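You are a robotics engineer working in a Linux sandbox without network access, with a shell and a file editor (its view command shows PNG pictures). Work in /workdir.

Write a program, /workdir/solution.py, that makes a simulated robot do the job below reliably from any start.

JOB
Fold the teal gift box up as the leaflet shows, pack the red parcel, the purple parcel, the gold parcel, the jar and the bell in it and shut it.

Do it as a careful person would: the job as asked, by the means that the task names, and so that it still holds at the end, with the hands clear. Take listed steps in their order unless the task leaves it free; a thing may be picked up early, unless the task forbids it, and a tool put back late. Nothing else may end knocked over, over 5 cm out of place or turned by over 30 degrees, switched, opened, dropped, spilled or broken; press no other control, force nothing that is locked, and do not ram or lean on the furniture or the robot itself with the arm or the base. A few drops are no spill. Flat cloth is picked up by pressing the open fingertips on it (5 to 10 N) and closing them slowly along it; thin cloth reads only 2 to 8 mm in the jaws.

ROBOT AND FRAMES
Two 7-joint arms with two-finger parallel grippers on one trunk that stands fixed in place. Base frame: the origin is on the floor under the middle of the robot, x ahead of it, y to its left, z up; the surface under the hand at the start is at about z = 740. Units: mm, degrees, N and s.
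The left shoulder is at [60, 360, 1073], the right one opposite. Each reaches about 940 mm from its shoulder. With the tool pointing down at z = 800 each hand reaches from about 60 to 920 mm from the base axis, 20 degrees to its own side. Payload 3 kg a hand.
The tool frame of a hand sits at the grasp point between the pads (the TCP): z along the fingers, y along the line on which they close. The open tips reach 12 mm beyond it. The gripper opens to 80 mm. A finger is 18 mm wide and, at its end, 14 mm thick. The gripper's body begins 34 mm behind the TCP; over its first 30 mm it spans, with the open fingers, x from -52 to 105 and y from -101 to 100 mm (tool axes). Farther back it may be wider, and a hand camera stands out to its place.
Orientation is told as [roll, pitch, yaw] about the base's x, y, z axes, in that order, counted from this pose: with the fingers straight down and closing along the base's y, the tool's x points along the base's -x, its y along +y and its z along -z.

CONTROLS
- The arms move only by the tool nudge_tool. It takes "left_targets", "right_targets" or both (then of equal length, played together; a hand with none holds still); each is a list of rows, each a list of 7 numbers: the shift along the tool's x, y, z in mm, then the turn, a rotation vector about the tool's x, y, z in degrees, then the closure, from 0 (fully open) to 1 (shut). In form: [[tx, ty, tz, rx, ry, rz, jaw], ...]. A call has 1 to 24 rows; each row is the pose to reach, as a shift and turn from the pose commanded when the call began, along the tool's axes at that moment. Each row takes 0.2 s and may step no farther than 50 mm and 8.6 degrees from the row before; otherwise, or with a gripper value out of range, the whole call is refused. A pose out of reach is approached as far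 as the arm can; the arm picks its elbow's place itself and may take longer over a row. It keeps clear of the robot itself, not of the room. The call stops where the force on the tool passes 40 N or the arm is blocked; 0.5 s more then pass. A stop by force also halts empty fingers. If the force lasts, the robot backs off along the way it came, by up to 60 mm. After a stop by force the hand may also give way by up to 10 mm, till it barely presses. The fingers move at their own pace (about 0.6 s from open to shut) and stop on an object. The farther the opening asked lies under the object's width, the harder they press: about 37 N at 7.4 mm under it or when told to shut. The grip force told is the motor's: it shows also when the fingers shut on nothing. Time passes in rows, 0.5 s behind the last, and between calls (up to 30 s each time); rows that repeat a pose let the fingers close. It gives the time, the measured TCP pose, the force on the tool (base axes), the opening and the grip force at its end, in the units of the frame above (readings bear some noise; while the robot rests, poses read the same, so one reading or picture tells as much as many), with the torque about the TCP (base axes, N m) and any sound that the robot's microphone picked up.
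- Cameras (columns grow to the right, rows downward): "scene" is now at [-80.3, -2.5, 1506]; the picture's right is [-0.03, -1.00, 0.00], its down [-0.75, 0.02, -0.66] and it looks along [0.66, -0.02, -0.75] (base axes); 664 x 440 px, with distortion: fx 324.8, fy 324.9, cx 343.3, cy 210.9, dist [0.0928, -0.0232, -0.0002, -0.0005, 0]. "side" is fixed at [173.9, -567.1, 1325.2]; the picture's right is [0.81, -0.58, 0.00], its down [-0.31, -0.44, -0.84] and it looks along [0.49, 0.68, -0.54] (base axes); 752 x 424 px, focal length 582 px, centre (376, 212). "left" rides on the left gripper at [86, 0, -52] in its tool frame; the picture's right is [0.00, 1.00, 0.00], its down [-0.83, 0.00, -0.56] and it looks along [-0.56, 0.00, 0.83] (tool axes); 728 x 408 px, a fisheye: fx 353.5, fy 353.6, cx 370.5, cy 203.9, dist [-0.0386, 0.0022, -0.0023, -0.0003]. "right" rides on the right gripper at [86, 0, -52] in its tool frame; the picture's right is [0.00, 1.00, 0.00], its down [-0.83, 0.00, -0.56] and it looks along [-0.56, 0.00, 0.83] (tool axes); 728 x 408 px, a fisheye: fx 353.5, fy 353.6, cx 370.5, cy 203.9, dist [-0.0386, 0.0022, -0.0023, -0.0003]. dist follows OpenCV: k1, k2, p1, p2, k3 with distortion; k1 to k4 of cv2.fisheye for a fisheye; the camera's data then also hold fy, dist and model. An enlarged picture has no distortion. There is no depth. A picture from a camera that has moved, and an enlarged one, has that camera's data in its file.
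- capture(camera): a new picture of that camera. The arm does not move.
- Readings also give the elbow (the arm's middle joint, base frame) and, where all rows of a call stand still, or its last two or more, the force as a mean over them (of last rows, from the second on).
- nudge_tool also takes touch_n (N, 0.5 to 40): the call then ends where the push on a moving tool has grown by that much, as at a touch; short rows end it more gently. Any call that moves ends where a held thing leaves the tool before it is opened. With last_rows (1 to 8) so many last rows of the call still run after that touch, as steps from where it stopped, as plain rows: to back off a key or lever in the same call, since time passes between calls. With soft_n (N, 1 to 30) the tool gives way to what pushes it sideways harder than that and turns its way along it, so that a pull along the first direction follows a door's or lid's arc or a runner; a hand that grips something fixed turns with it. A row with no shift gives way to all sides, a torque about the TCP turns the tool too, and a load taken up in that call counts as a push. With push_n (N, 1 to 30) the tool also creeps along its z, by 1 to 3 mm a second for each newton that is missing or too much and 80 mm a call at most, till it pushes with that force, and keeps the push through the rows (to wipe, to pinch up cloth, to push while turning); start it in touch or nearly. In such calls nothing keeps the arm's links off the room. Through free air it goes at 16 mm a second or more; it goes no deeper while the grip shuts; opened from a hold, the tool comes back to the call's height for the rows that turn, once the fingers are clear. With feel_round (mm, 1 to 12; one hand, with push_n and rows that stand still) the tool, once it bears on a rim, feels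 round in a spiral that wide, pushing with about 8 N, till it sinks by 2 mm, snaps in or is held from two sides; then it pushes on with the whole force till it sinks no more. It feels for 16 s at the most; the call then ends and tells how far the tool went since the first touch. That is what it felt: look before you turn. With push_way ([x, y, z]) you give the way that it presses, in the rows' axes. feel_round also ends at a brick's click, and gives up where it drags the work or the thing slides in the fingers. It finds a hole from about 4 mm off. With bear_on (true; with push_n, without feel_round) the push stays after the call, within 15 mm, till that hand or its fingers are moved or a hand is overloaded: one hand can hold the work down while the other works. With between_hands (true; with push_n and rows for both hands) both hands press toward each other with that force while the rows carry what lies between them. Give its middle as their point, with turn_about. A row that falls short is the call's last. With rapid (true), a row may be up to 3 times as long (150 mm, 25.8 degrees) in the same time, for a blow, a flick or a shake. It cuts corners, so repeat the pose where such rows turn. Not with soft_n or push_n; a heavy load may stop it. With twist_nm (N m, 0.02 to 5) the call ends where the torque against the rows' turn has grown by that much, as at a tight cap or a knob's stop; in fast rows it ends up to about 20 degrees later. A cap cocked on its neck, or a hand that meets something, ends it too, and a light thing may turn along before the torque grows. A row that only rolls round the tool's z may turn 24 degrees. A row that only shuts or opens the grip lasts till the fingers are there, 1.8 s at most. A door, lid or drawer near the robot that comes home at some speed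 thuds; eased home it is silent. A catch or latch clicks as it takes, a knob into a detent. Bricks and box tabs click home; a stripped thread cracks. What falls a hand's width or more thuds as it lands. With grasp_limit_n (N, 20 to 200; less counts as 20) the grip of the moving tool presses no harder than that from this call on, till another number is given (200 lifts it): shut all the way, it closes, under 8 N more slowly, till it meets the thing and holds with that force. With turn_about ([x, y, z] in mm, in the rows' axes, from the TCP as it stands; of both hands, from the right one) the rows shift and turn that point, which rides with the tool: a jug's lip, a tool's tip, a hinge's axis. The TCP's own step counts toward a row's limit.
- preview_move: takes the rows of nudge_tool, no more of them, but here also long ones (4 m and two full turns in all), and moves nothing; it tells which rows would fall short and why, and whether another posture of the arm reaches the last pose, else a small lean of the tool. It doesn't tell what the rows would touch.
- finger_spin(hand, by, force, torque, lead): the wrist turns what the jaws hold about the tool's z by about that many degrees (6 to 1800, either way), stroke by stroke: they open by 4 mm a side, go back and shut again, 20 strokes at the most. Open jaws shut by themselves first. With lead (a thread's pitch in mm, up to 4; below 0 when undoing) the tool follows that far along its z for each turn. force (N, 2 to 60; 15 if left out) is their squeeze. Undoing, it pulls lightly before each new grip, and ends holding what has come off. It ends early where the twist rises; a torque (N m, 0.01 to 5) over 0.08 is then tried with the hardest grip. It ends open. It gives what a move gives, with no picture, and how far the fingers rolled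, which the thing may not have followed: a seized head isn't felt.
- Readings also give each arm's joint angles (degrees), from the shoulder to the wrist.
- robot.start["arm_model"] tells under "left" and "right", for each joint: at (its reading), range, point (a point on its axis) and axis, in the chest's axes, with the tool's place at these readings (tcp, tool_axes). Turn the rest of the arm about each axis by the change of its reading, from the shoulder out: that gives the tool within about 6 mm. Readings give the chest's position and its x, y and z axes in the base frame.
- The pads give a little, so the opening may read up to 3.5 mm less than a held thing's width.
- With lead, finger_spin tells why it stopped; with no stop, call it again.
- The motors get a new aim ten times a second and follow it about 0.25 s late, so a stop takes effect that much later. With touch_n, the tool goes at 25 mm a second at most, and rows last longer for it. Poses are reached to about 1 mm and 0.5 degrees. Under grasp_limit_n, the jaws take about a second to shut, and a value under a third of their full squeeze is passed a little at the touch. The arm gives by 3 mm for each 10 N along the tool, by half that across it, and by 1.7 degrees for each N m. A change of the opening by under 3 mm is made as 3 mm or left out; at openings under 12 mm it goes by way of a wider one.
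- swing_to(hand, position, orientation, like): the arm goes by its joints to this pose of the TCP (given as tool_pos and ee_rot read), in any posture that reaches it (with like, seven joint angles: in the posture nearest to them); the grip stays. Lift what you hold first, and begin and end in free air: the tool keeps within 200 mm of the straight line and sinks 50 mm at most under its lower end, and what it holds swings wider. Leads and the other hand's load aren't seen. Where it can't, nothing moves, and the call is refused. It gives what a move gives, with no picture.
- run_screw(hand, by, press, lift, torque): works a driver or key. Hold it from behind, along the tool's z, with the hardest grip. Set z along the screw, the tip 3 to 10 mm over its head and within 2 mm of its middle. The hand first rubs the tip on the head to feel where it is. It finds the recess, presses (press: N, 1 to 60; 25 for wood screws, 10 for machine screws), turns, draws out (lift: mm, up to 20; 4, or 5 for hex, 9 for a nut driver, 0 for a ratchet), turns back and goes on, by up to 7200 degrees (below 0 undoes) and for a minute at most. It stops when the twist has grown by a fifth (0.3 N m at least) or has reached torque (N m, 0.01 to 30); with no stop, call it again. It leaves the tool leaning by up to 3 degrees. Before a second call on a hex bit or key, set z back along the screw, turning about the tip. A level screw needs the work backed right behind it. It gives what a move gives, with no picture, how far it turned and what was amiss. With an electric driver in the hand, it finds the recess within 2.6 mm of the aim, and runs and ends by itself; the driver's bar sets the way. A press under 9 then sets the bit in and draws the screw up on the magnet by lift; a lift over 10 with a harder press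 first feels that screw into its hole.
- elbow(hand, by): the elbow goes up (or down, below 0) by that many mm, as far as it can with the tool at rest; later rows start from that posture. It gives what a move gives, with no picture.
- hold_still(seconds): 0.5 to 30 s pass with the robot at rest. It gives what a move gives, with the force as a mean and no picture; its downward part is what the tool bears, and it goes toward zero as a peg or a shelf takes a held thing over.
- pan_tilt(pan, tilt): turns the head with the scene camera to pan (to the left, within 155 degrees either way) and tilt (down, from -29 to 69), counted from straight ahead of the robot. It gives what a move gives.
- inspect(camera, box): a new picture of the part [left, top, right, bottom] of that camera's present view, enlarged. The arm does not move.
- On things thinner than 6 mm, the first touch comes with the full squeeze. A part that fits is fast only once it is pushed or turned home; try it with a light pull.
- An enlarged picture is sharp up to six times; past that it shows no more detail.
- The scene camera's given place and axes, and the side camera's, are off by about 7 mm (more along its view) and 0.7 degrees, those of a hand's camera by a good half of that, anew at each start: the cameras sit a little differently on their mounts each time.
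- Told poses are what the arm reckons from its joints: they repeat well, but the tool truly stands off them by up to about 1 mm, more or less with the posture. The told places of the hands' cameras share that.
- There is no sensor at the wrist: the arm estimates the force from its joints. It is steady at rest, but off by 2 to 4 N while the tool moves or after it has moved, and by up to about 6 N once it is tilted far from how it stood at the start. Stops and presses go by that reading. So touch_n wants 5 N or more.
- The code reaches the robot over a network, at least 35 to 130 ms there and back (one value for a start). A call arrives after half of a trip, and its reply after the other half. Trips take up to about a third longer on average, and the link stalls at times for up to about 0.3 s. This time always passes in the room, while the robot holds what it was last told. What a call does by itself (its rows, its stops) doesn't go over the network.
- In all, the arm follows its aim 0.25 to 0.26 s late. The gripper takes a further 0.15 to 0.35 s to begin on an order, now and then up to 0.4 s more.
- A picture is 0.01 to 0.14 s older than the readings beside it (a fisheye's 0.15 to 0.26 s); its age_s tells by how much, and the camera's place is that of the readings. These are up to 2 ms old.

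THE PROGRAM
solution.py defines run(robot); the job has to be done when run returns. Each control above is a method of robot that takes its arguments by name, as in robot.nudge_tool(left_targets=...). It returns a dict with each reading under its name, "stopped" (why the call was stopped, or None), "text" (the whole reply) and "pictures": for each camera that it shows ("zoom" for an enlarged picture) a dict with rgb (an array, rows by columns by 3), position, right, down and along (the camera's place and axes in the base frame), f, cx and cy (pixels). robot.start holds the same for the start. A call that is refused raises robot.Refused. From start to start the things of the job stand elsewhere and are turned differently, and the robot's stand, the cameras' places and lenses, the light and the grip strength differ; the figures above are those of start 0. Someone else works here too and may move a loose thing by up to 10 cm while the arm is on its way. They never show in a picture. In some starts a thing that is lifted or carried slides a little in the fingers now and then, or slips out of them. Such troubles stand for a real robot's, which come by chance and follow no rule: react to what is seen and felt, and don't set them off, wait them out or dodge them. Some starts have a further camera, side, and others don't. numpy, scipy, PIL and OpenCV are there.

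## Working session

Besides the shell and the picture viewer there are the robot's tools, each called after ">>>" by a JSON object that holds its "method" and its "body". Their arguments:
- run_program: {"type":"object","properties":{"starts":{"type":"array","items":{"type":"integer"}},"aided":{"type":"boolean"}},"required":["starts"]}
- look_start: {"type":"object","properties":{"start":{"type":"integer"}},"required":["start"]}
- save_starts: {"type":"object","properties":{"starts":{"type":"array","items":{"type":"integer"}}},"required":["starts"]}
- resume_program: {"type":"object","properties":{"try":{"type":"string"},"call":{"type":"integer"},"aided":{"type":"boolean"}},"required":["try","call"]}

Start 0 reads:
time_s: 0.0
left_tool_pos: [645.6, 238.1, 987.9]
left_ee_rot: [0.0, 0.1, 0.1]
left_wrist_force: [0.0, 0.0, 0.0]
left_moment: [0.0, 0.0, 0.0]
left_gripper_width: 80.1
left_grip_force: 0.1
left_joint angles: [7.1, 13.6, 4.9, 113.5, -1.5, 53.0, 12.8]
left_elbow: [212.0, 333.9, 1360.8]
right_tool_pos: [640.8, -282.0, 1007.8]
right_ee_rot: [0.0, -0.1, 0.0]
right_wrist_force: [0.0, 0.0, 0.0]
right_moment: [0.0, 0.0, 0.0]
right_gripper_width: 80.1
right_grip_force: 0.0
right_joint angles: [5.6, 10.2, 2.2, 115.2, -0.5, 54.6, 8.0]
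right_elbow: [196.0, -344.0, 1369.0]
chest position: [-0.0, -0.0, 1073.2]
chest axes: [[1.0, -0.0002, 0.0], [0.0002, 1.0, 0.0], [0.0, 0.0, 1.0]]
head pan, tilt: [-1.7, 48.6]
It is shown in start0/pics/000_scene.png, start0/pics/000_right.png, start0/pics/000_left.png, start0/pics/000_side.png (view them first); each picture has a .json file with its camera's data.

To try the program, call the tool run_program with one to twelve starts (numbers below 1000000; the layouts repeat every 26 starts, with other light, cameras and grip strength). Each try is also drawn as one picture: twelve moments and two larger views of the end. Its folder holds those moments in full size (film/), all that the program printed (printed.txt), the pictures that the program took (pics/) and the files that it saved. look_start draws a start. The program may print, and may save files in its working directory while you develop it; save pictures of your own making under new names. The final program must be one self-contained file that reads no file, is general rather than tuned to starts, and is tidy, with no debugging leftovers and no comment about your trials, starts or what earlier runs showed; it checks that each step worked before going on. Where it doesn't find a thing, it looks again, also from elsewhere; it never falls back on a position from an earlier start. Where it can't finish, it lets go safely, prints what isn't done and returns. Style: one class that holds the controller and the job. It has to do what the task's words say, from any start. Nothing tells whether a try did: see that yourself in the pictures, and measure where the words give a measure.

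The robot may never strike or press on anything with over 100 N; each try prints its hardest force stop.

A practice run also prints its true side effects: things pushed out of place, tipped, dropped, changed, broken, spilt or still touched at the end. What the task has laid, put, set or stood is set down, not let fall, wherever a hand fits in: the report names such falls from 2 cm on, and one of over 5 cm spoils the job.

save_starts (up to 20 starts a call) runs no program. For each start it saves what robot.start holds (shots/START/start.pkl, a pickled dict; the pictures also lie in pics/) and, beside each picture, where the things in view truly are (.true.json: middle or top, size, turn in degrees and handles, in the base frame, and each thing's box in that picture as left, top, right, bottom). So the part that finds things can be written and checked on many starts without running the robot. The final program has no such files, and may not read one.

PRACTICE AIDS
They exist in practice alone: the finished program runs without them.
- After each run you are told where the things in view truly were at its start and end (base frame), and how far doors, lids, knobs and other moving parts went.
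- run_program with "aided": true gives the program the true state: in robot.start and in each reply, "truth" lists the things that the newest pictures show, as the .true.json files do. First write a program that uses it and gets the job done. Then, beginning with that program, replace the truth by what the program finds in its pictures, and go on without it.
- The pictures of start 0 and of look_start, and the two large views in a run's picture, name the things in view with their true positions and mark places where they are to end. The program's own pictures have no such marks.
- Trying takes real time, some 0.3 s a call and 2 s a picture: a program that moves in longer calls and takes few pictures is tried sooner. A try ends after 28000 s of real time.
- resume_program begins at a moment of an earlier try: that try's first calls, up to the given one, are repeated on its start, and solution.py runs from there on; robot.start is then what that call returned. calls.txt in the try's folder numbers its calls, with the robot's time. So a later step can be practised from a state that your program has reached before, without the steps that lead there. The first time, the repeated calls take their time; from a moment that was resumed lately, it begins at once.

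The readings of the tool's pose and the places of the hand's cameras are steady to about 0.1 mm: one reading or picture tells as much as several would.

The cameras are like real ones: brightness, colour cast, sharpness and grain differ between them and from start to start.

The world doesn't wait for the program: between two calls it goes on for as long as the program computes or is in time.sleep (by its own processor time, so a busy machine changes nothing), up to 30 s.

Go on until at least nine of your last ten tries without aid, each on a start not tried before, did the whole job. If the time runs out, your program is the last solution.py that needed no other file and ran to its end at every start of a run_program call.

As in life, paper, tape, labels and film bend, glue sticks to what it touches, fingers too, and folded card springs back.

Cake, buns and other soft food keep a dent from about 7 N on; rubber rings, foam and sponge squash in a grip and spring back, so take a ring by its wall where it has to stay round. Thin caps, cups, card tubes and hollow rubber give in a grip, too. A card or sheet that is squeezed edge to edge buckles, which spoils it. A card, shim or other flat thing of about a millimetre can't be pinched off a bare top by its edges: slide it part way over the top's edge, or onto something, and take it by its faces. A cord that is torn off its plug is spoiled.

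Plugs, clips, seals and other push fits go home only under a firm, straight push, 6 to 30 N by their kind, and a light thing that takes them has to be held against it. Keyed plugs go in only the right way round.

```bash
cd /workdir; ls -laR . | head -50; nproc; free -g; python3 -c "import cv2, scipy, numpy; print(cv2.__version__, scipy.__version__, numpy.__version__)"; python3 --version
```

```text
.:
total 16
drwxr-xr-x  4 agent agent 4096 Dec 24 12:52 .
drwxr-xr-x 22 root  root  4096 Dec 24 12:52 ..
drwxr-xr-x  2 agent agent 4096 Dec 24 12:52 pics
drwxr-xr-x  3 agent agent 4096 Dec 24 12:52 start0

./pics:
total 8
drwxr-xr-x 2 agent agent 4096 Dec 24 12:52 .
drwxr-xr-x 4 agent agent 4096 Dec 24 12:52 ..

./start0:
total 12
drwxr-xr-x 3 agent agent 4096 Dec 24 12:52 .
drwxr-xr-x 4 agent agent 4096 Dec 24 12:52 ..
drwxr-xr-x 2 agent agent 4096 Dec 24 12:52 pics

./start0/pics:
total 1680
drwxr-xr-x 2 agent agent   4096 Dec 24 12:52 .
drwxr-xr-x 3 agent agent   4096 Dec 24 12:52 ..
-rw-r--r-- 1 agent agent    271 Jan  1  1970 000_left.json
-rw-r--r-- 1 agent agent 375913 Jan  1  1970 000_left.png
-rw-r--r-- 1 agent agent    274 Jan  1  1970 000_right.json
-rw-r--r-- 1 agent agent 392575 Jan  1  1970 000_right.png
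-rw-r--r-- 1 agent agent    274 Jan  1  1970 000_scene.json
-rw-r--r-- 1 agent agent 449023 Jan  1  1970 000_scene.png
-rw-r--r-- 1 agent agent    197 Jan  1  1970 000_side.json
-rw-r--r-- 1 agent agent 471238 Jan  1  1970 000_side.png
2
               total        used        free      shared  buff/cache   available
Mem:               3           0           3           0           0           3
Swap:              0           0           0
4.12.0 1.16.1 2.3.5
Python 3.13.15
```

View /workdir/start0/pics/000_scene.png

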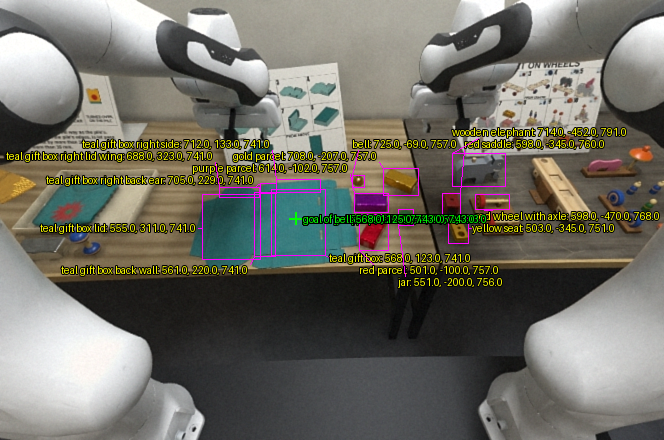

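View /workdir/start0/pics/000_right.png

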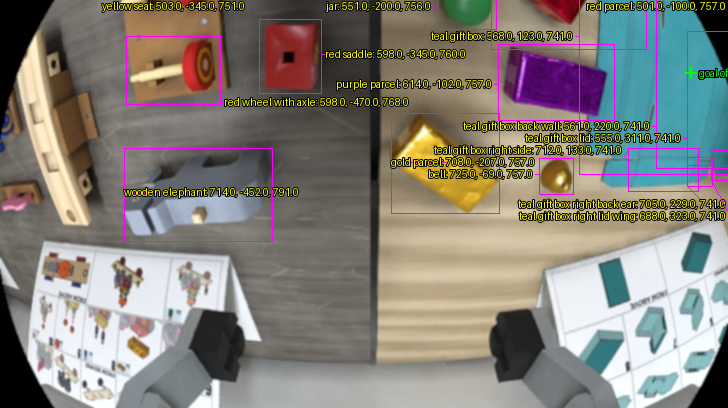

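View /workdir/start0/pics/000_left.png

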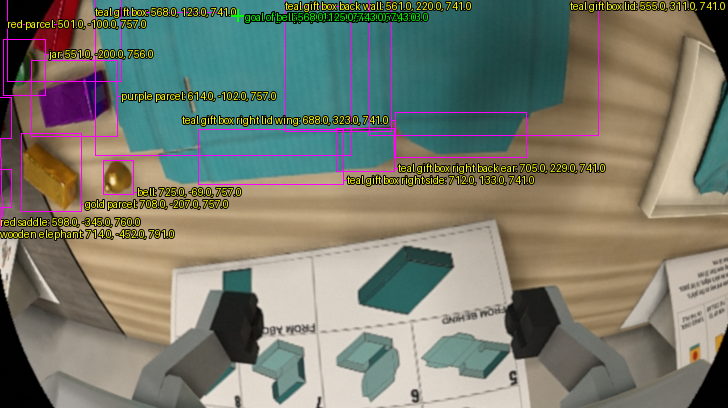

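View /workdir/start0/pics/000_side.png

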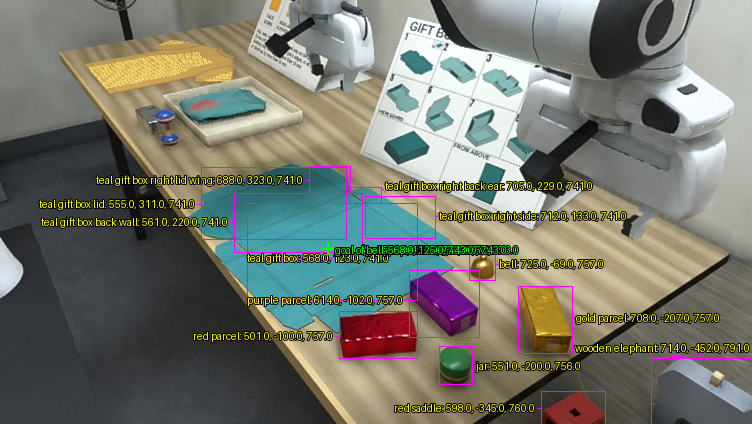

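>>> {"method": "save_starts", "body": {"starts": [0,1,2,3,4,5,6,7,8,9,10,11,12]}}

```text
shots/0: start.pkl, pics/000_scene.true.json, pics/000_right.true.json, pics/000_left.true.json, pics/000_side.true.json
shots/1: start.pkl, pics/000_scene.true.json, pics/000_right.true.json, pics/000_left.true.json, pics/000_side.true.json
shots/2: start.pkl, pics/000_scene.true.json, pics/000_right.true.json, pics/000_left.true.json, pics/000_side.true.json
shots/3: start.pkl, pics/000_scene.true.json, pics/000_right.true.json, pics/000_left.true.json, pics/000_side.true.json
shots/4: start.pkl, pics/000_scene.true.json, pics/000_right.true.json, pics/000_left.true.json, pics/000_side.true.json
shots/5: start.pkl, pics/000_scene.true.json, pics/000_right.true.json, pics/000_left.true.json, pics/000_side.true.json
shots/6: start.pkl, pics/000_scene.true.json, pics/000_right.true.json, pics/000_left.true.json, pics/000_side.true.json
shots/7: start.pkl, pics/000_scene.true.json, pics/000_right.true.json, pics/000_left.true.json, pics/000_side.true.json
shots/8: start.pkl, pics/000_scene.true.json, pics/000_right.true.json, pics/000_left.true.json, pics/000_side.true.json
shots/9: start.pkl, pics/000_scene.true.json, pics/000_right.true.json, pics/000_left.true.json, pics/000_side.true.json
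shots/10: start.pkl, pics/000_scene.true.json, pics/000_right.true.json, pics/000_left.true.json, pics/000_side.true.json
shots/11: start.pkl, pics/000_scene.true.json, pics/000_right.true.json, pics/000_left.true.json, pics/000_side.true.json
shots/12: start.pkl, pics/000_scene.true.json, pics/000_right.true.json, pics/000_left.true.json, pics/000_side.true.json
```

```bash
cd /workdir; cat start0/pics/*.json; ls -R shots | head -40
```

```text
{"position": [559.7, 238.2, 1040.2], "right": [-0.0011, 1.0, 0.0007], "down": [0.8276, 0.0005, 0.5614], "along": [0.5614, 0.0012, -0.8276], "f": 353.5, "cx": 370.5, "cy": 203.9, "fy": 353.6, "dist": [-0.0386, 0.0022, -0.0023, -0.0003], "model": "fisheye", "age_s": 0.178}{"position": [553.5, -281.6, 1060.6], "right": [0.0003, 1.0, -0.0002], "down": [0.8262, -0.0001, 0.5634], "along": [0.5634, -0.0004, -0.8262], "f": 353.5, "cx": 370.5, "cy": 203.9, "fy": 353.6, "dist": [-0.0386, 0.0022, -0.0023, -0.0003], "model": "fisheye", "age_s": 0.177}{"position": [-80.3, -2.5, 1506.0], "right": [-0.03, -0.9996, 0.0], "down": [-0.7492, 0.0225, -0.6619], "along": [0.6616, -0.0198, -0.7496], "f": 324.8, "cx": 343.3, "cy": 210.9, "fy": 324.9, "dist": [0.0928, -0.0232, -0.0002, -0.0005, 0], "model": "radial", "age_s": 0.038}{"position": [173.9, -567.1, 1325.2], "right": [0.8135, -0.5815, 0.0], "down": [-0.3144, -0.4399, -0.8412], "along": [0.4892, 0.6844, -0.5407], "f": 582.5, "cx": 376.0, "cy": 212.0, "age_s": 0.021}shots:
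0
1
10
11
12
2
3
4
5
6
7
8
9

shots/0:
pics
start.pkl

shots/0/pics:
000_left.json
000_left.png
000_left.true.json
000_right.json
000_right.png
000_right.true.json
000_scene.json
000_scene.png
000_scene.true.json
000_side.json
000_side.png
000_side.true.json

shots/1:
pics
start.pkl

shots/1/pics:
000_left.json
000_left.png
```

```bash
cd /workdir; python3 -c "
import json,pickle
for c in ['scene','side','left','right']:
    d=json.load(open(f'shots/0/pics/000_{c}.true.json'))
    print(c)
    for t in (d if isinstance(d,list) else d.items()): print('  ',t)
s=pickle.load(open('shots/0/start.pkl','rb'))
for k,v in s.items():
    if k!='pictures': print(k,v)
print({k:{kk:(vv if kk!='rgb' else vv.shape) for kk,vv in v.items()} for k,v in s['pictures'].items()})
"
```

```text
scene
   ('time_s', 0.0)
   ('things', [{'name': 'teal gift box', 'centre': [568.0, 123.0, 741.0], 'size': [243.0, 148.0, 3.0], 'yaw': 4.0, 'tilt': 0, 'foot_top_z': [740.0, 743.0], 'box': [271, 189, 325, 255]}, {'name': 'red parcel', 'centre': [501.0, -100.0, 757.0], 'size': [101.0, 50.0, 34.0], 'yaw': 152.0, 'tilt': 0, 'foot_top_z': [740.0, 774.0], 'box': [359, 214, 388, 250]}, {'name': 'teal gift box inside', 'top': [568.0, 125.0, 743.0], 'size': [216.0, 111.0], 'yaw': 4.0}, {'name': 'purple parcel', 'centre': [614.0, -102.0, 757.0], 'size': [101.0, 50.0, 34.0], 'yaw': -93.0, 'tilt': 0, 'foot_top_z': [740.0, 774.0], 'box': [354, 193, 388, 212]}, {'name': 'gold parcel', 'centre': [708.0, -207.0, 757.0], 'size': [101.0, 50.0, 34.0], 'yaw': -125.0, 'tilt': 0, 'foot_top_z': [740.0, 774.0], 'box': [383, 168, 418, 195]}, {'name': 'jar', 'centre': [551.0, -200.0, 756.0], 'size': [41.0, 41.0, 33.0], 'yaw': 7.0, 'tilt': 0, 'foot_top_z': [740.0, 773.0], 'box': [398, 209, 413, 225]}, {'name': 'bell', 'centre':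 [725.0, -69.0, 757.0], 'size': [40.0, 40.0, 34.0], 'yaw': 180.0, 'tilt': 0, 'foot_top_z': [740.0, 774.0], 'box': [352, 175, 364, 187]}, {'name': 'teal gift box right back ear', 'centre': [705.0, 229.0, 741.0], 'handles': [[699.0, 248.0, 741.0]], 'moves': 'turns', 'axis': [1.0, 0.07, 0.0], 'pivot': [707.0, 204.0, 741.0], 'now': 0.0, 'shut_open': [90.0, 0.0], 'box': [260, 183, 276, 193]}, {'name': 'red saddle', 'centre': [598.0, -345.0, 760.0], 'size': [54.0, 39.0, 40.0], 'yaw': -5.0, 'tilt': 0, 'foot_top_z': [740.0, 780.0], 'box': [442, 193, 460, 215]}, {'name': 'teal gift box back wall', 'centre': [561.0, 220.0, 741.0], 'moves': 'turns', 'axis': [1.0, 0.07, 0.0], 'pivot': [563.0, 197.0, 741.0], 'now': -0.0, 'shut_open': [90.0, 0.0], 'box': [254, 192, 275, 256]}, {'name': 'teal gift box right lid wing', 'centre': [688.0, 323.0, 741.0], 'handles': [[699.0, 334.0, 741.0]], 'moves': 'turns', 'axis': [0.07, -1.0, 0.0], 'pivot': [671.0, 319.0, 741.0], 'now': 0.0, 'shut_open': [90.0, 0.0], 'box': [219, 187, 259, 197]}, {'name': 'teal gift box lid', 'centre': [555.0, 311.0, 741.0], 'moves': 'turns', 'axis': [1.0, 0.07, 0.0], 'pivot': [560.0, 242.0, 741.0], 'now': 0.0, 'shut_open': [90.0, 0.0], 'box': [202, 194, 260, 259]}, {'name': 'teal gift box right side', 'centre': [712.0, 133.0, 741.0], 'moves': 'turns', 'axis': [0.07, -1.0, 0.0], 'pivot': [689.0, 132.0, 741.0], 'now': 0.0, 'shut_open': [90.0, 0.0], 'box': [276, 179, 320, 192]}, {'name': 'wooden elephant', 'centre': [714.0, -452.0, 791.0], 'size': [147.0, 28.0, 102.0], 'yaw': -86.0, 'tilt': 0, 'foot_top_z': [740.0, 842.0], 'box': [452, 153, 505, 186]}, {'name': 'red wheel with axle', 'centre': [598.0, -470.0, 768.0], 'size': [47.0, 47.0, 89.0], 'yaw': -69.0, 'tilt': 90, 'foot_top_z': [744.0, 791.0], 'box': [475, 194, 509,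 209]}, {'name': 'yellow seat', 'centre': [503.0, -345.0, 751.0], 'size': [70.0, 34.0, 22.0], 'yaw': 3.0, 'tilt': 0, 'foot_top_z': [740.0, 762.0], 'box': [448, 218, 468, 243]}])
side
   ('time_s', 0.0)
   ('things', [{'name': 'teal gift box', 'centre': [568.0, 123.0, 741.0], 'size': [243.0, 148.0, 3.0], 'yaw': 4.0, 'tilt': 0, 'foot_top_z': [740.0, 743.0], 'box': [247, 203, 417, 300]}, {'name': 'red parcel', 'centre': [501.0, -100.0, 757.0], 'size': [101.0, 50.0, 34.0], 'yaw': 152.0, 'tilt': 0, 'foot_top_z': [740.0, 774.0], 'box': [339, 311, 417, 358]}, {'name': 'teal gift box inside', 'top': [568.0, 125.0, 743.0], 'size': [216.0, 111.0], 'yaw': 4.0}, {'name': 'purple parcel', 'centre': [614.0, -102.0, 757.0], 'size': [101.0, 50.0, 34.0], 'yaw': -93.0, 'tilt': 0, 'foot_top_z': [740.0, 774.0], 'box': [409, 270, 479, 337]}, {'name': 'gold parcel', 'centre': [708.0, -207.0, 757.0], 'size': [101.0, 50.0, 34.0], 'yaw': -125.0, 'tilt': 0, 'foot_top_z': [740.0, 774.0], 'box': [518, 286, 572, 353]}, {'name': 'jar', 'centre': [551.0, -200.0, 756.0], 'size': [41.0, 41.0, 33.0], 'yaw': 7.0, 'tilt': 0, 'foot_top_z': [740.0, 773.0], 'box': [439, 346, 472, 384]}, {'name': 'bell', 'centre': [725.0, -69.0, 757.0], 'size': [40.0, 40.0, 34.0], 'yaw': 180.0, 'tilt': 0, 'foot_top_z': [740.0, 774.0], 'box': [469, 254, 495, 280]}, {'name': 'teal gift box right back ear', 'centre': [705.0, 229.0, 741.0], 'handles': [[699.0, 248.0, 741.0]], 'moves': 'turns', 'axis': [1.0, 0.07, 0.0], 'pivot': [707.0, 204.0, 741.0], 'now': 0.0, 'shut_open': [90.0, 0.0], 'box': [349, 187, 381, 203]}, {'name': 'red saddle', 'centre': [598.0, -345.0, 760.0], 'size': [54.0, 39.0, 40.0], 'yaw': -5.0, 'tilt': 0, 'foot_top_z': [740.0, 780.0], 'box': [541, 391, 605, 424]}, {'name': 'teal gift box back wall', 'centre': [561.0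, 220.0, 741.0], 'moves': 'turns', 'axis': [1.0, 0.07, 0.0], 'pivot': [563.0, 197.0, 741.0], 'now': -0.0, 'shut_open': [90.0, 0.0], 'box': [234, 193, 362, 252]}, {'name': 'teal gift box right lid wing', 'centre': [688.0, 323.0, 741.0], 'handles': [[699.0, 334.0, 741.0]], 'moves': 'turns', 'axis': [0.07, -1.0, 0.0], 'pivot': [671.0, 319.0, 741.0], 'now': 0.0, 'shut_open': [90.0, 0.0], 'box': [309, 166, 350, 193]}, {'name': 'teal gift box lid', 'centre': [555.0, 311.0, 741.0], 'moves': 'turns', 'axis': [1.0, 0.07, 0.0], 'pivot': [560.0, 242.0, 741.0], 'now': 0.0, 'shut_open': [90.0, 0.0], 'box': [201, 167, 346, 239]}, {'name': 'teal gift box right side', 'centre': [712.0, 133.0, 741.0], 'moves': 'turns', 'axis': [0.07, -1.0, 0.0], 'pivot': [689.0, 132.0, 741.0], 'now': 0.0, 'shut_open': [90.0, 0.0], 'box': [365, 196, 435, 238]}, {'name': 'wooden elephant', 'centre': [714.0, -452.0, 791.0], 'size': [147.0, 28.0, 102.0], 'yaw': -86.0, 'tilt': 0, 'foot_top_z': [740.0, 842.0], 'box': [651, 358, 752, 424]}, {'name': 'red wheel with axle', 'centre': [598.0, -470.0, 768.0], 'size': [47.0, 47.0, 89.0], 'yaw': -69.0, 'tilt': 90, 'foot_top_z': [744.0, 791.0]}, {'name': 'yellow seat', 'centre': [503.0, -345.0, 751.0], 'size': [70.0, 34.0, 22.0], 'yaw': 3.0, 'tilt': 0, 'foot_top_z': [740.0, 762.0]}])
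left
   ('time_s', 0.0)
   ('things', [{'name': 'teal gift box', 'centre': [568.0, 123.0, 741.0], 'size': [243.0, 148.0, 3.0], 'yaw': 4.0, 'tilt': 0, 'foot_top_z': [740.0, 743.0], 'box': [95, -129, 351, 155]}, {'name': 'red parcel', 'centre': [501.0, -100.0, 757.0], 'size': [101.0, 50.0, 34.0], 'yaw': 152.0, 'tilt': 0, 'foot_top_z': [740.0, 774.0], 'box': [7, -78, 121, 81]}, {'name': 'teal gift box inside', 'top': [568.0, 125.0, 743.0], 'size': [216.0, 111.0], 'yaw': 4.0}, {'name': 'purple parcel', 'centre': [614.0, -102.0, 757.0], 'size': [101.0, 50.0, 34.0], 'yaw': -93.0, 'tilt': 0, 'foot_top_z': [740.0, 774.0], 'box': [31, 60, 117, 136]}, {'name': 'gold parcel', 'centre': [708.0, -207.0, 757.0], 'size': [101.0, 50.0, 34.0], 'yaw': -125.0, 'tilt': 0, 'foot_top_z': [740.0, 774.0], 'box': [21, 133, 81, 211]}, {'name': 'jar', 'centre': [551.0, -200.0, 756.0], 'size': [41.0, 41.0, 33.0], 'yaw': 7.0, 'tilt': 0, 'foot_top_z': [740.0, 773.0], 'box': [3, 39, 45, 95]}, {'name': 'bell', 'centre': [725.0, -69.0, 757.0], 'size': [40.0, 40.0, 34.0], 'yaw': 180.0, 'tilt': 0, 'foot_top_z': [740.0, 774.0], 'box': [103, 160, 133, 194]}, {'name': 'teal gift box right back ear', 'centre': [705.0, 229.0, 741.0], 'handles': [[699.0, 248.0, 741.0]], 'moves': 'turns', 'axis': [1.0, 0.07, 0.0], 'pivot': [707.0, 204.0, 741.0], 'now': 0.0, 'shut_open': [90.0, 0.0], 'box': [336, 128, 394, 171]}, {'name': 'red saddle', 'centre': [598.0, -345.0, 760.0], 'size': [54.0, 39.0, 40.0], 'yaw': -5.0, 'tilt': 0, 'foot_top_z': [740.0, 780.0], 'box': [-6, 97, 11, 138]}, {'name': 'teal gift box back wall', 'centre': [561.0, 220.0, 741.0], 'moves': 'turns', 'axis': [1.0, 0.07, 0.0], 'pivot': [563.0, 197.0, 741.0], 'now': -0.0, 'shut_open': [90.0, 0.0], 'box': [285, -131, 391, 131]}, {'name': 'teal gift box right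 lid wing', 'centre': [688.0, 323.0, 741.0], 'handles': [[699.0, 334.0, 741.0]], 'moves': 'turns', 'axis': [0.07, -1.0, 0.0], 'pivot': [671.0, 319.0, 741.0], 'now': 0.0, 'shut_open': [90.0, 0.0], 'box': [395, 112, 526, 157]}, {'name': 'teal gift box lid', 'centre': [555.0, 311.0, 741.0], 'moves': 'turns', 'axis': [1.0, 0.07, 0.0], 'pivot': [560.0, 242.0, 741.0], 'now': 0.0, 'shut_open': [90.0, 0.0], 'box': [369, -137, 598, 135]}, {'name': 'teal gift box right side', 'centre': [712.0, 133.0, 741.0], 'moves': 'turns', 'axis': [0.07, -1.0, 0.0], 'pivot': [689.0, 132.0, 741.0], 'now': 0.0, 'shut_open': [90.0, 0.0], 'box': [198, 129, 343, 184]}, {'name': 'wooden elephant', 'centre': [714.0, -452.0, 791.0], 'size': [147.0, 28.0, 102.0], 'yaw': -86.0, 'tilt': 0, 'foot_top_z': [740.0, 842.0], 'box': [-10, 169, 11, 207]}, {'name': 'red wheel with axle', 'centre': [598.0, -470.0, 768.0], 'size': [47.0, 47.0, 89.0], 'yaw': -69.0, 'tilt': 90, 'foot_top_z': [744.0, 791.0]}, {'name': 'yellow seat', 'centre': [503.0, -345.0, 751.0], 'size': [70.0, 34.0, 22.0], 'yaw': 3.0, 'tilt': 0, 'foot_top_z': [740.0, 762.0]}])
right
   ('time_s', 0.0)
   ('things', [{'name': 'teal gift box', 'centre': [568.0, 123.0, 741.0], 'size': [243.0, 148.0, 3.0], 'yaw': 4.0, 'tilt': 0, 'foot_top_z': [740.0, 743.0], 'box': [579, -73, 750, 174]}, {'name': 'red parcel', 'centre': [501.0, -100.0, 757.0], 'size': [101.0, 50.0, 34.0], 'yaw': 152.0, 'tilt': 0, 'foot_top_z': [740.0, 774.0], 'box': [491, -106, 646, 49]}, {'name': 'teal gift box inside', 'top': [568.0, 125.0, 743.0], 'size': [216.0, 111.0], 'yaw': 4.0}, {'name': 'purple parcel', 'centre': [614.0, -102.0, 757.0], 'size': [101.0, 50.0, 34.0], 'yaw': -93.0, 'tilt': 0, 'foot_top_z': [740.0, 774.0], 'box': [498, 44, 614, 120]}, {'name': 'gold parcel', 'centre':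 [708.0, -207.0, 757.0], 'size': [101.0, 50.0, 34.0], 'yaw': -125.0, 'tilt': 0, 'foot_top_z': [740.0, 774.0], 'box': [391, 113, 499, 213]}, {'name': 'jar', 'centre': [551.0, -200.0, 756.0], 'size': [41.0, 41.0, 33.0], 'yaw': 7.0, 'tilt': 0, 'foot_top_z': [740.0, 773.0], 'box': [437, -24, 496, 29]}, {'name': 'bell', 'centre': [725.0, -69.0, 757.0], 'size': [40.0, 40.0, 34.0], 'yaw': 180.0, 'tilt': 0, 'foot_top_z': [740.0, 774.0], 'box': [539, 158, 573, 194]}, {'name': 'teal gift box right back ear', 'centre': [705.0, 229.0, 741.0], 'handles': [[699.0, 248.0, 741.0]], 'moves': 'turns', 'axis': [1.0, 0.07, 0.0], 'pivot': [707.0, 204.0, 741.0], 'now': 0.0, 'shut_open': [90.0, 0.0], 'box': [687, 157, 712, 186]}, {'name': 'red saddle', 'centre': [598.0, -345.0, 760.0], 'size': [54.0, 39.0, 40.0], 'yaw': -5.0, 'tilt': 0, 'foot_top_z': [740.0, 780.0], 'box': [259, 19, 321, 93]}, {'name': 'teal gift box back wall', 'centre': [561.0, 220.0, 741.0], 'moves': 'turns', 'axis': [1.0, 0.07, 0.0], 'pivot': [563.0, 197.0, 741.0], 'now': -0.0, 'shut_open': [90.0, 0.0], 'box': [656, -16, 750, 168]}, {'name': 'teal gift box right lid wing', 'centre': [688.0, 323.0, 741.0], 'handles': [[699.0, 334.0, 741.0]], 'moves': 'turns', 'axis': [0.07, -1.0, 0.0], 'pivot': [671.0, 319.0, 741.0], 'now': 0.0, 'shut_open': [90.0, 0.0], 'box': [711, 150, 743, 180]}, {'name': 'teal gift box lid', 'centre': [555.0, 311.0, 741.0], 'moves': 'turns', 'axis': [1.0, 0.07, 0.0], 'pivot': [560.0, 242.0, 741.0], 'now': 0.0, 'shut_open': [90.0, 0.0], 'box': [687, 31, 749, 165]}, {'name': 'teal gift box right side', 'centre': [712.0, 133.0, 741.0], 'moves': 'turns', 'axis': [0.07, -1.0, 0.0], 'pivot': [689.0, 132.0, 741.0], 'now': 0.0, 'shut_open': [90.0, 0.0], 'box': [628, 148, 698, 191]}, {'name': 'wooden elephant',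 'centre': [714.0, -452.0, 791.0], 'size': [147.0, 28.0, 102.0], 'yaw': -86.0, 'tilt': 0, 'foot_top_z': [740.0, 842.0], 'box': [124, 148, 272, 241]}, {'name': 'red wheel with axle', 'centre': [598.0, -470.0, 768.0], 'size': [47.0, 47.0, 89.0], 'yaw': -69.0, 'tilt': 90, 'foot_top_z': [744.0, 791.0], 'box': [126, 36, 220, 104]}, {'name': 'yellow seat', 'centre': [503.0, -345.0, 751.0], 'size': [70.0, 34.0, 22.0], 'yaw': 3.0, 'tilt': 0, 'foot_top_z': [740.0, 762.0], 'box': [251, -92, 324, -6]}])
stopped None
text time_s: 0.0
left_tool_pos: [645.6, 238.1, 987.9]
left_ee_rot: [0.0, 0.1, 0.1]
left_wrist_force: [0.0, 0.0, 0.0]
left_moment: [0.0, 0.0, 0.0]
left_gripper_width: 80.1
left_grip_force: 0.1
left_joint angles: [7.1, 13.6, 4.9, 113.5, -1.5, 53.0, 12.8]
left_elbow: [212.0, 333.9, 1360.8]
right_tool_pos: [640.8, -282.0, 1007.8]
right_ee_rot: [0.0, -0.1, 0.0]
right_wrist_force: [0.0, 0.0, 0.0]
right_moment: [0.0, 0.0, 0.0]
right_gripper_width: 80.1
right_grip_force: 0.0
right_joint angles: [5.6, 10.2, 2.2, 115.2, -0.5, 54.6, 8.0]
right_elbow: [196.0, -344.0, 1369.0]
chest position: [-0.0, -0.0, 1073.2]
chest axes: [[1.0, -0.0002, 0.0], [0.0002, 1.0, 0.0], [0.0, 0.0, 1.0]]
head pan, tilt: [-1.7, 48.6]
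time_s 0.0
left_tool_pos [645.6, 238.1, 987.9]
left_ee_rot [0.0, 0.1, 0.1]
left_wrist_force [0.0, 0.0, 0.0]
left_moment [0.0, 0.0, 0.0]
left_gripper_width 80.1
left_grip_force 0.1
left_joint angles [7.1, 13.6, 4.9, 113.5, -1.5, 53.0, 12.8]
left_elbow [212.0, 333.9, 1360.8]
right_tool_pos [640.8, -282.0, 1007.8]
right_ee_rot [0.0, -0.1, 0.0]
right_wrist_force [0.0, 0.0, 0.0]
right_moment [0.0, 0.0, 0.0]
right_gripper_width 80.1
right_grip_force 0.0
right_joint angles [5.6, 10.2, 2.2, 115.2, -0.5, 54.6, 8.0]
right_elbow [196.0, -344.0, 1369.0]
chest position [-0.0, -0.0, 1073.2]
chest axes [[1.0, -0.0002, 0.0], [0.0002, 1.0, 0.0], [0.0, 0.0, 1.0]]
head pan, tilt [-1.7, 48.6]
arm_model {'left': {'at': [7.09, 13.62, 4.91, 113.5, -1.46, 53.01, 12.81], 'range': [[-164.0, 164.0], [-99.0, 99.0], [-164.0, 164.0], [6.0, 174.0], [-164.0, 164.0], [-33.0, 179.0], [-209.0, 119.0]], 'point': [[60.0, 360.0, 0.0], [60.0, 360.0, 0.0], [133.8, 350.8, 307.1], [212.2, 334.0, 287.8], [560.1, 257.5, 122.1], [560.1, 257.5, 122.1], [645.8, 238.1, 15.0]], 'axis': [[0.0, 0.0, -1.0], [0.1235, 0.9924, 0.0], [-0.2337, 0.0291, -0.9719], [0.2055, 0.9785, -0.0201], [-0.7784, 0.1759, 0.6027], [0.2205, 0.9754, 0.0002], [0.0011, -0.0005, 1.0]], 'slides': [False, False, False, False, False, False, False], 'tcp': [645.7, 238.2, -85.0], 'tool_axes': [[-1.0, -0.0013, 0.0011], [-0.0013, 1.0, 0.0005], [-0.0011, 0.0005, -1.0]]}, 'right': {'at': [5.58, 10.16, 2.19, 115.18, -0.51, 54.58, 8.03], 'range': [[-164.0, 164.0], [-99.0, 99.0], [-164.0, 164.0], [6.0, 174.0], [-164.0, 164.0], [-33.0, 179.0], [-209.0, 119.0]], 'point': [[60.0, -360.0, 0.0], [60.0, -360.0, 0.0], [115.5, -354.6, 311.0], [196.0, -343.6, 296.5], [553.5, -294.0, 141.7], [553.5, -294.0, 141.7], [640.8, -281.7, 34.8]], 'axis': [[0.0, 0.0, 1.0], [-0.0972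, 0.9953, 0.0], [0.1756, 0.0172, 0.9843], [-0.1345, 0.9909, 0.0067], [0.8078, 0.1136, -0.5783], [-0.1397, 0.9902, -0.0006], [0.0015, -0.0004, -1.0]], 'slides': [False, False, False, False, False, False, False], 'tcp': [641.0, -281.7, -65.2], 'tool_axes': [[-1.0, 0.0001, -0.0015], [0.0001, 1.0, -0.0004], [0.0015, -0.0004, -1.0]]}}
{'scene': {'position': array([ -80.3,   -2.5, 1506. ]), 'right': array([-0.03  , -0.9996,  0.    ]), 'down': array([-0.7492,  0.0225, -0.6619]), 'along': array([ 0.6616, -0.0198, -0.7496]), 'f': 324.8, 'cx': 343.3, 'cy': 210.9, 'fy': 324.9, 'dist': array([ 0.0928, -0.0232, -0.0002, -0.0005,  0.    ]), 'model': 'radial', 'age_s': 0.038, 'rgb': (440, 664, 3)}, 'right': {'position': array([ 553.5, -281.6, 1060.6]), 'right': array([ 3.e-04,  1.e+00, -2.e-04]), 'down': array([ 8.262e-01, -1.000e-04,  5.634e-01]), 'along': array([ 5.634e-01, -4.000e-04, -8.262e-01]), 'f': 353.5, 'cx': 370.5, 'cy': 203.9, 'fy': 353.6, 'dist': array([-0.0386,  0.0022, -0.0023, -0.0003]), 'model': 'fisheye', 'age_s': 0.177, 'rgb': (408, 728, 3)}, 'left': {'position': array([ 559.7,  238.2, 1040.2]), 'right': array([-1.1e-03,  1.0e+00,  7.0e-04]), 'down': array([8.276e-01, 5.000e-04, 5.614e-01]), 'along': array([ 0.5614,  0.0012, -0.8276]), 'f': 353.5, 'cx': 370.5, 'cy': 203.9, 'fy': 353.6, 'dist': array([-0.0386,  0.0022, -0.0023, -0.0003]), 'model': 'fisheye', 'age_s': 0.178, 'rgb': (408, 728, 3)}, 'side': {'position': array([ 173.9, -567.1, 1325.2]), 'right': array([ 0.8135, -0.5815,  0.    ]), 'down': array([-0.3144, -0.4399, -0.8412]), 'along': array([ 0.4892,  0.6844, -0.5407]), 'f': 582.5, 'cx': 376.0, 'cy': 212.0, 'age_s': 0.021, 'rgb': (424, 752, 3)}}
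```

>>> {"method": "save_starts", "body": {"starts": [13,14,15,16,17,18,19,20,21,22,23,24,25]}}

```text
shots/13: start.pkl, pics/000_scene.true.json, pics/000_right.true.json, pics/000_left.true.json, pics/000_side.true.json
shots/14: start.pkl, pics/000_scene.true.json, pics/000_right.true.json, pics/000_left.true.json, pics/000_side.true.json
shots/15: start.pkl, pics/000_scene.true.json, pics/000_right.true.json, pics/000_left.true.json, pics/000_side.true.json
shots/16: start.pkl, pics/000_scene.true.json, pics/000_right.true.json, pics/000_left.true.json, pics/000_side.true.json
shots/17: start.pkl, pics/000_scene.true.json, pics/000_right.true.json, pics/000_left.true.json, pics/000_side.true.json
shots/18: start.pkl, pics/000_scene.true.json, pics/000_right.true.json, pics/000_left.true.json, pics/000_side.true.json
shots/19: start.pkl, pics/000_scene.true.json, pics/000_right.true.json, pics/000_left.true.json, pics/000_side.true.json
shots/20: start.pkl, pics/000_scene.true.json, pics/000_right.true.json, pics/000_left.true.json, pics/000_side.true.json
shots/21: start.pkl, pics/000_scene.true.json, pics/000_right.true.json, pics/000_left.true.json, pics/000_side.true.json
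shots/22: start.pkl, pics/000_scene.true.json, pics/000_right.true.json, pics/000_left.true.json, pics/000_side.true.json
shots/23: start.pkl, pics/000_scene.true.json, pics/000_right.true.json, pics/000_left.true.json, pics/000_side.true.json
shots/24: start.pkl, pics/000_scene.true.json, pics/000_right.true.json, pics/000_left.true.json, pics/000_side.true.json
shots/25: start.pkl, pics/000_scene.true.json, pics/000_right.true.json, pics/000_left.true.json, pics/000_side.true.json
```

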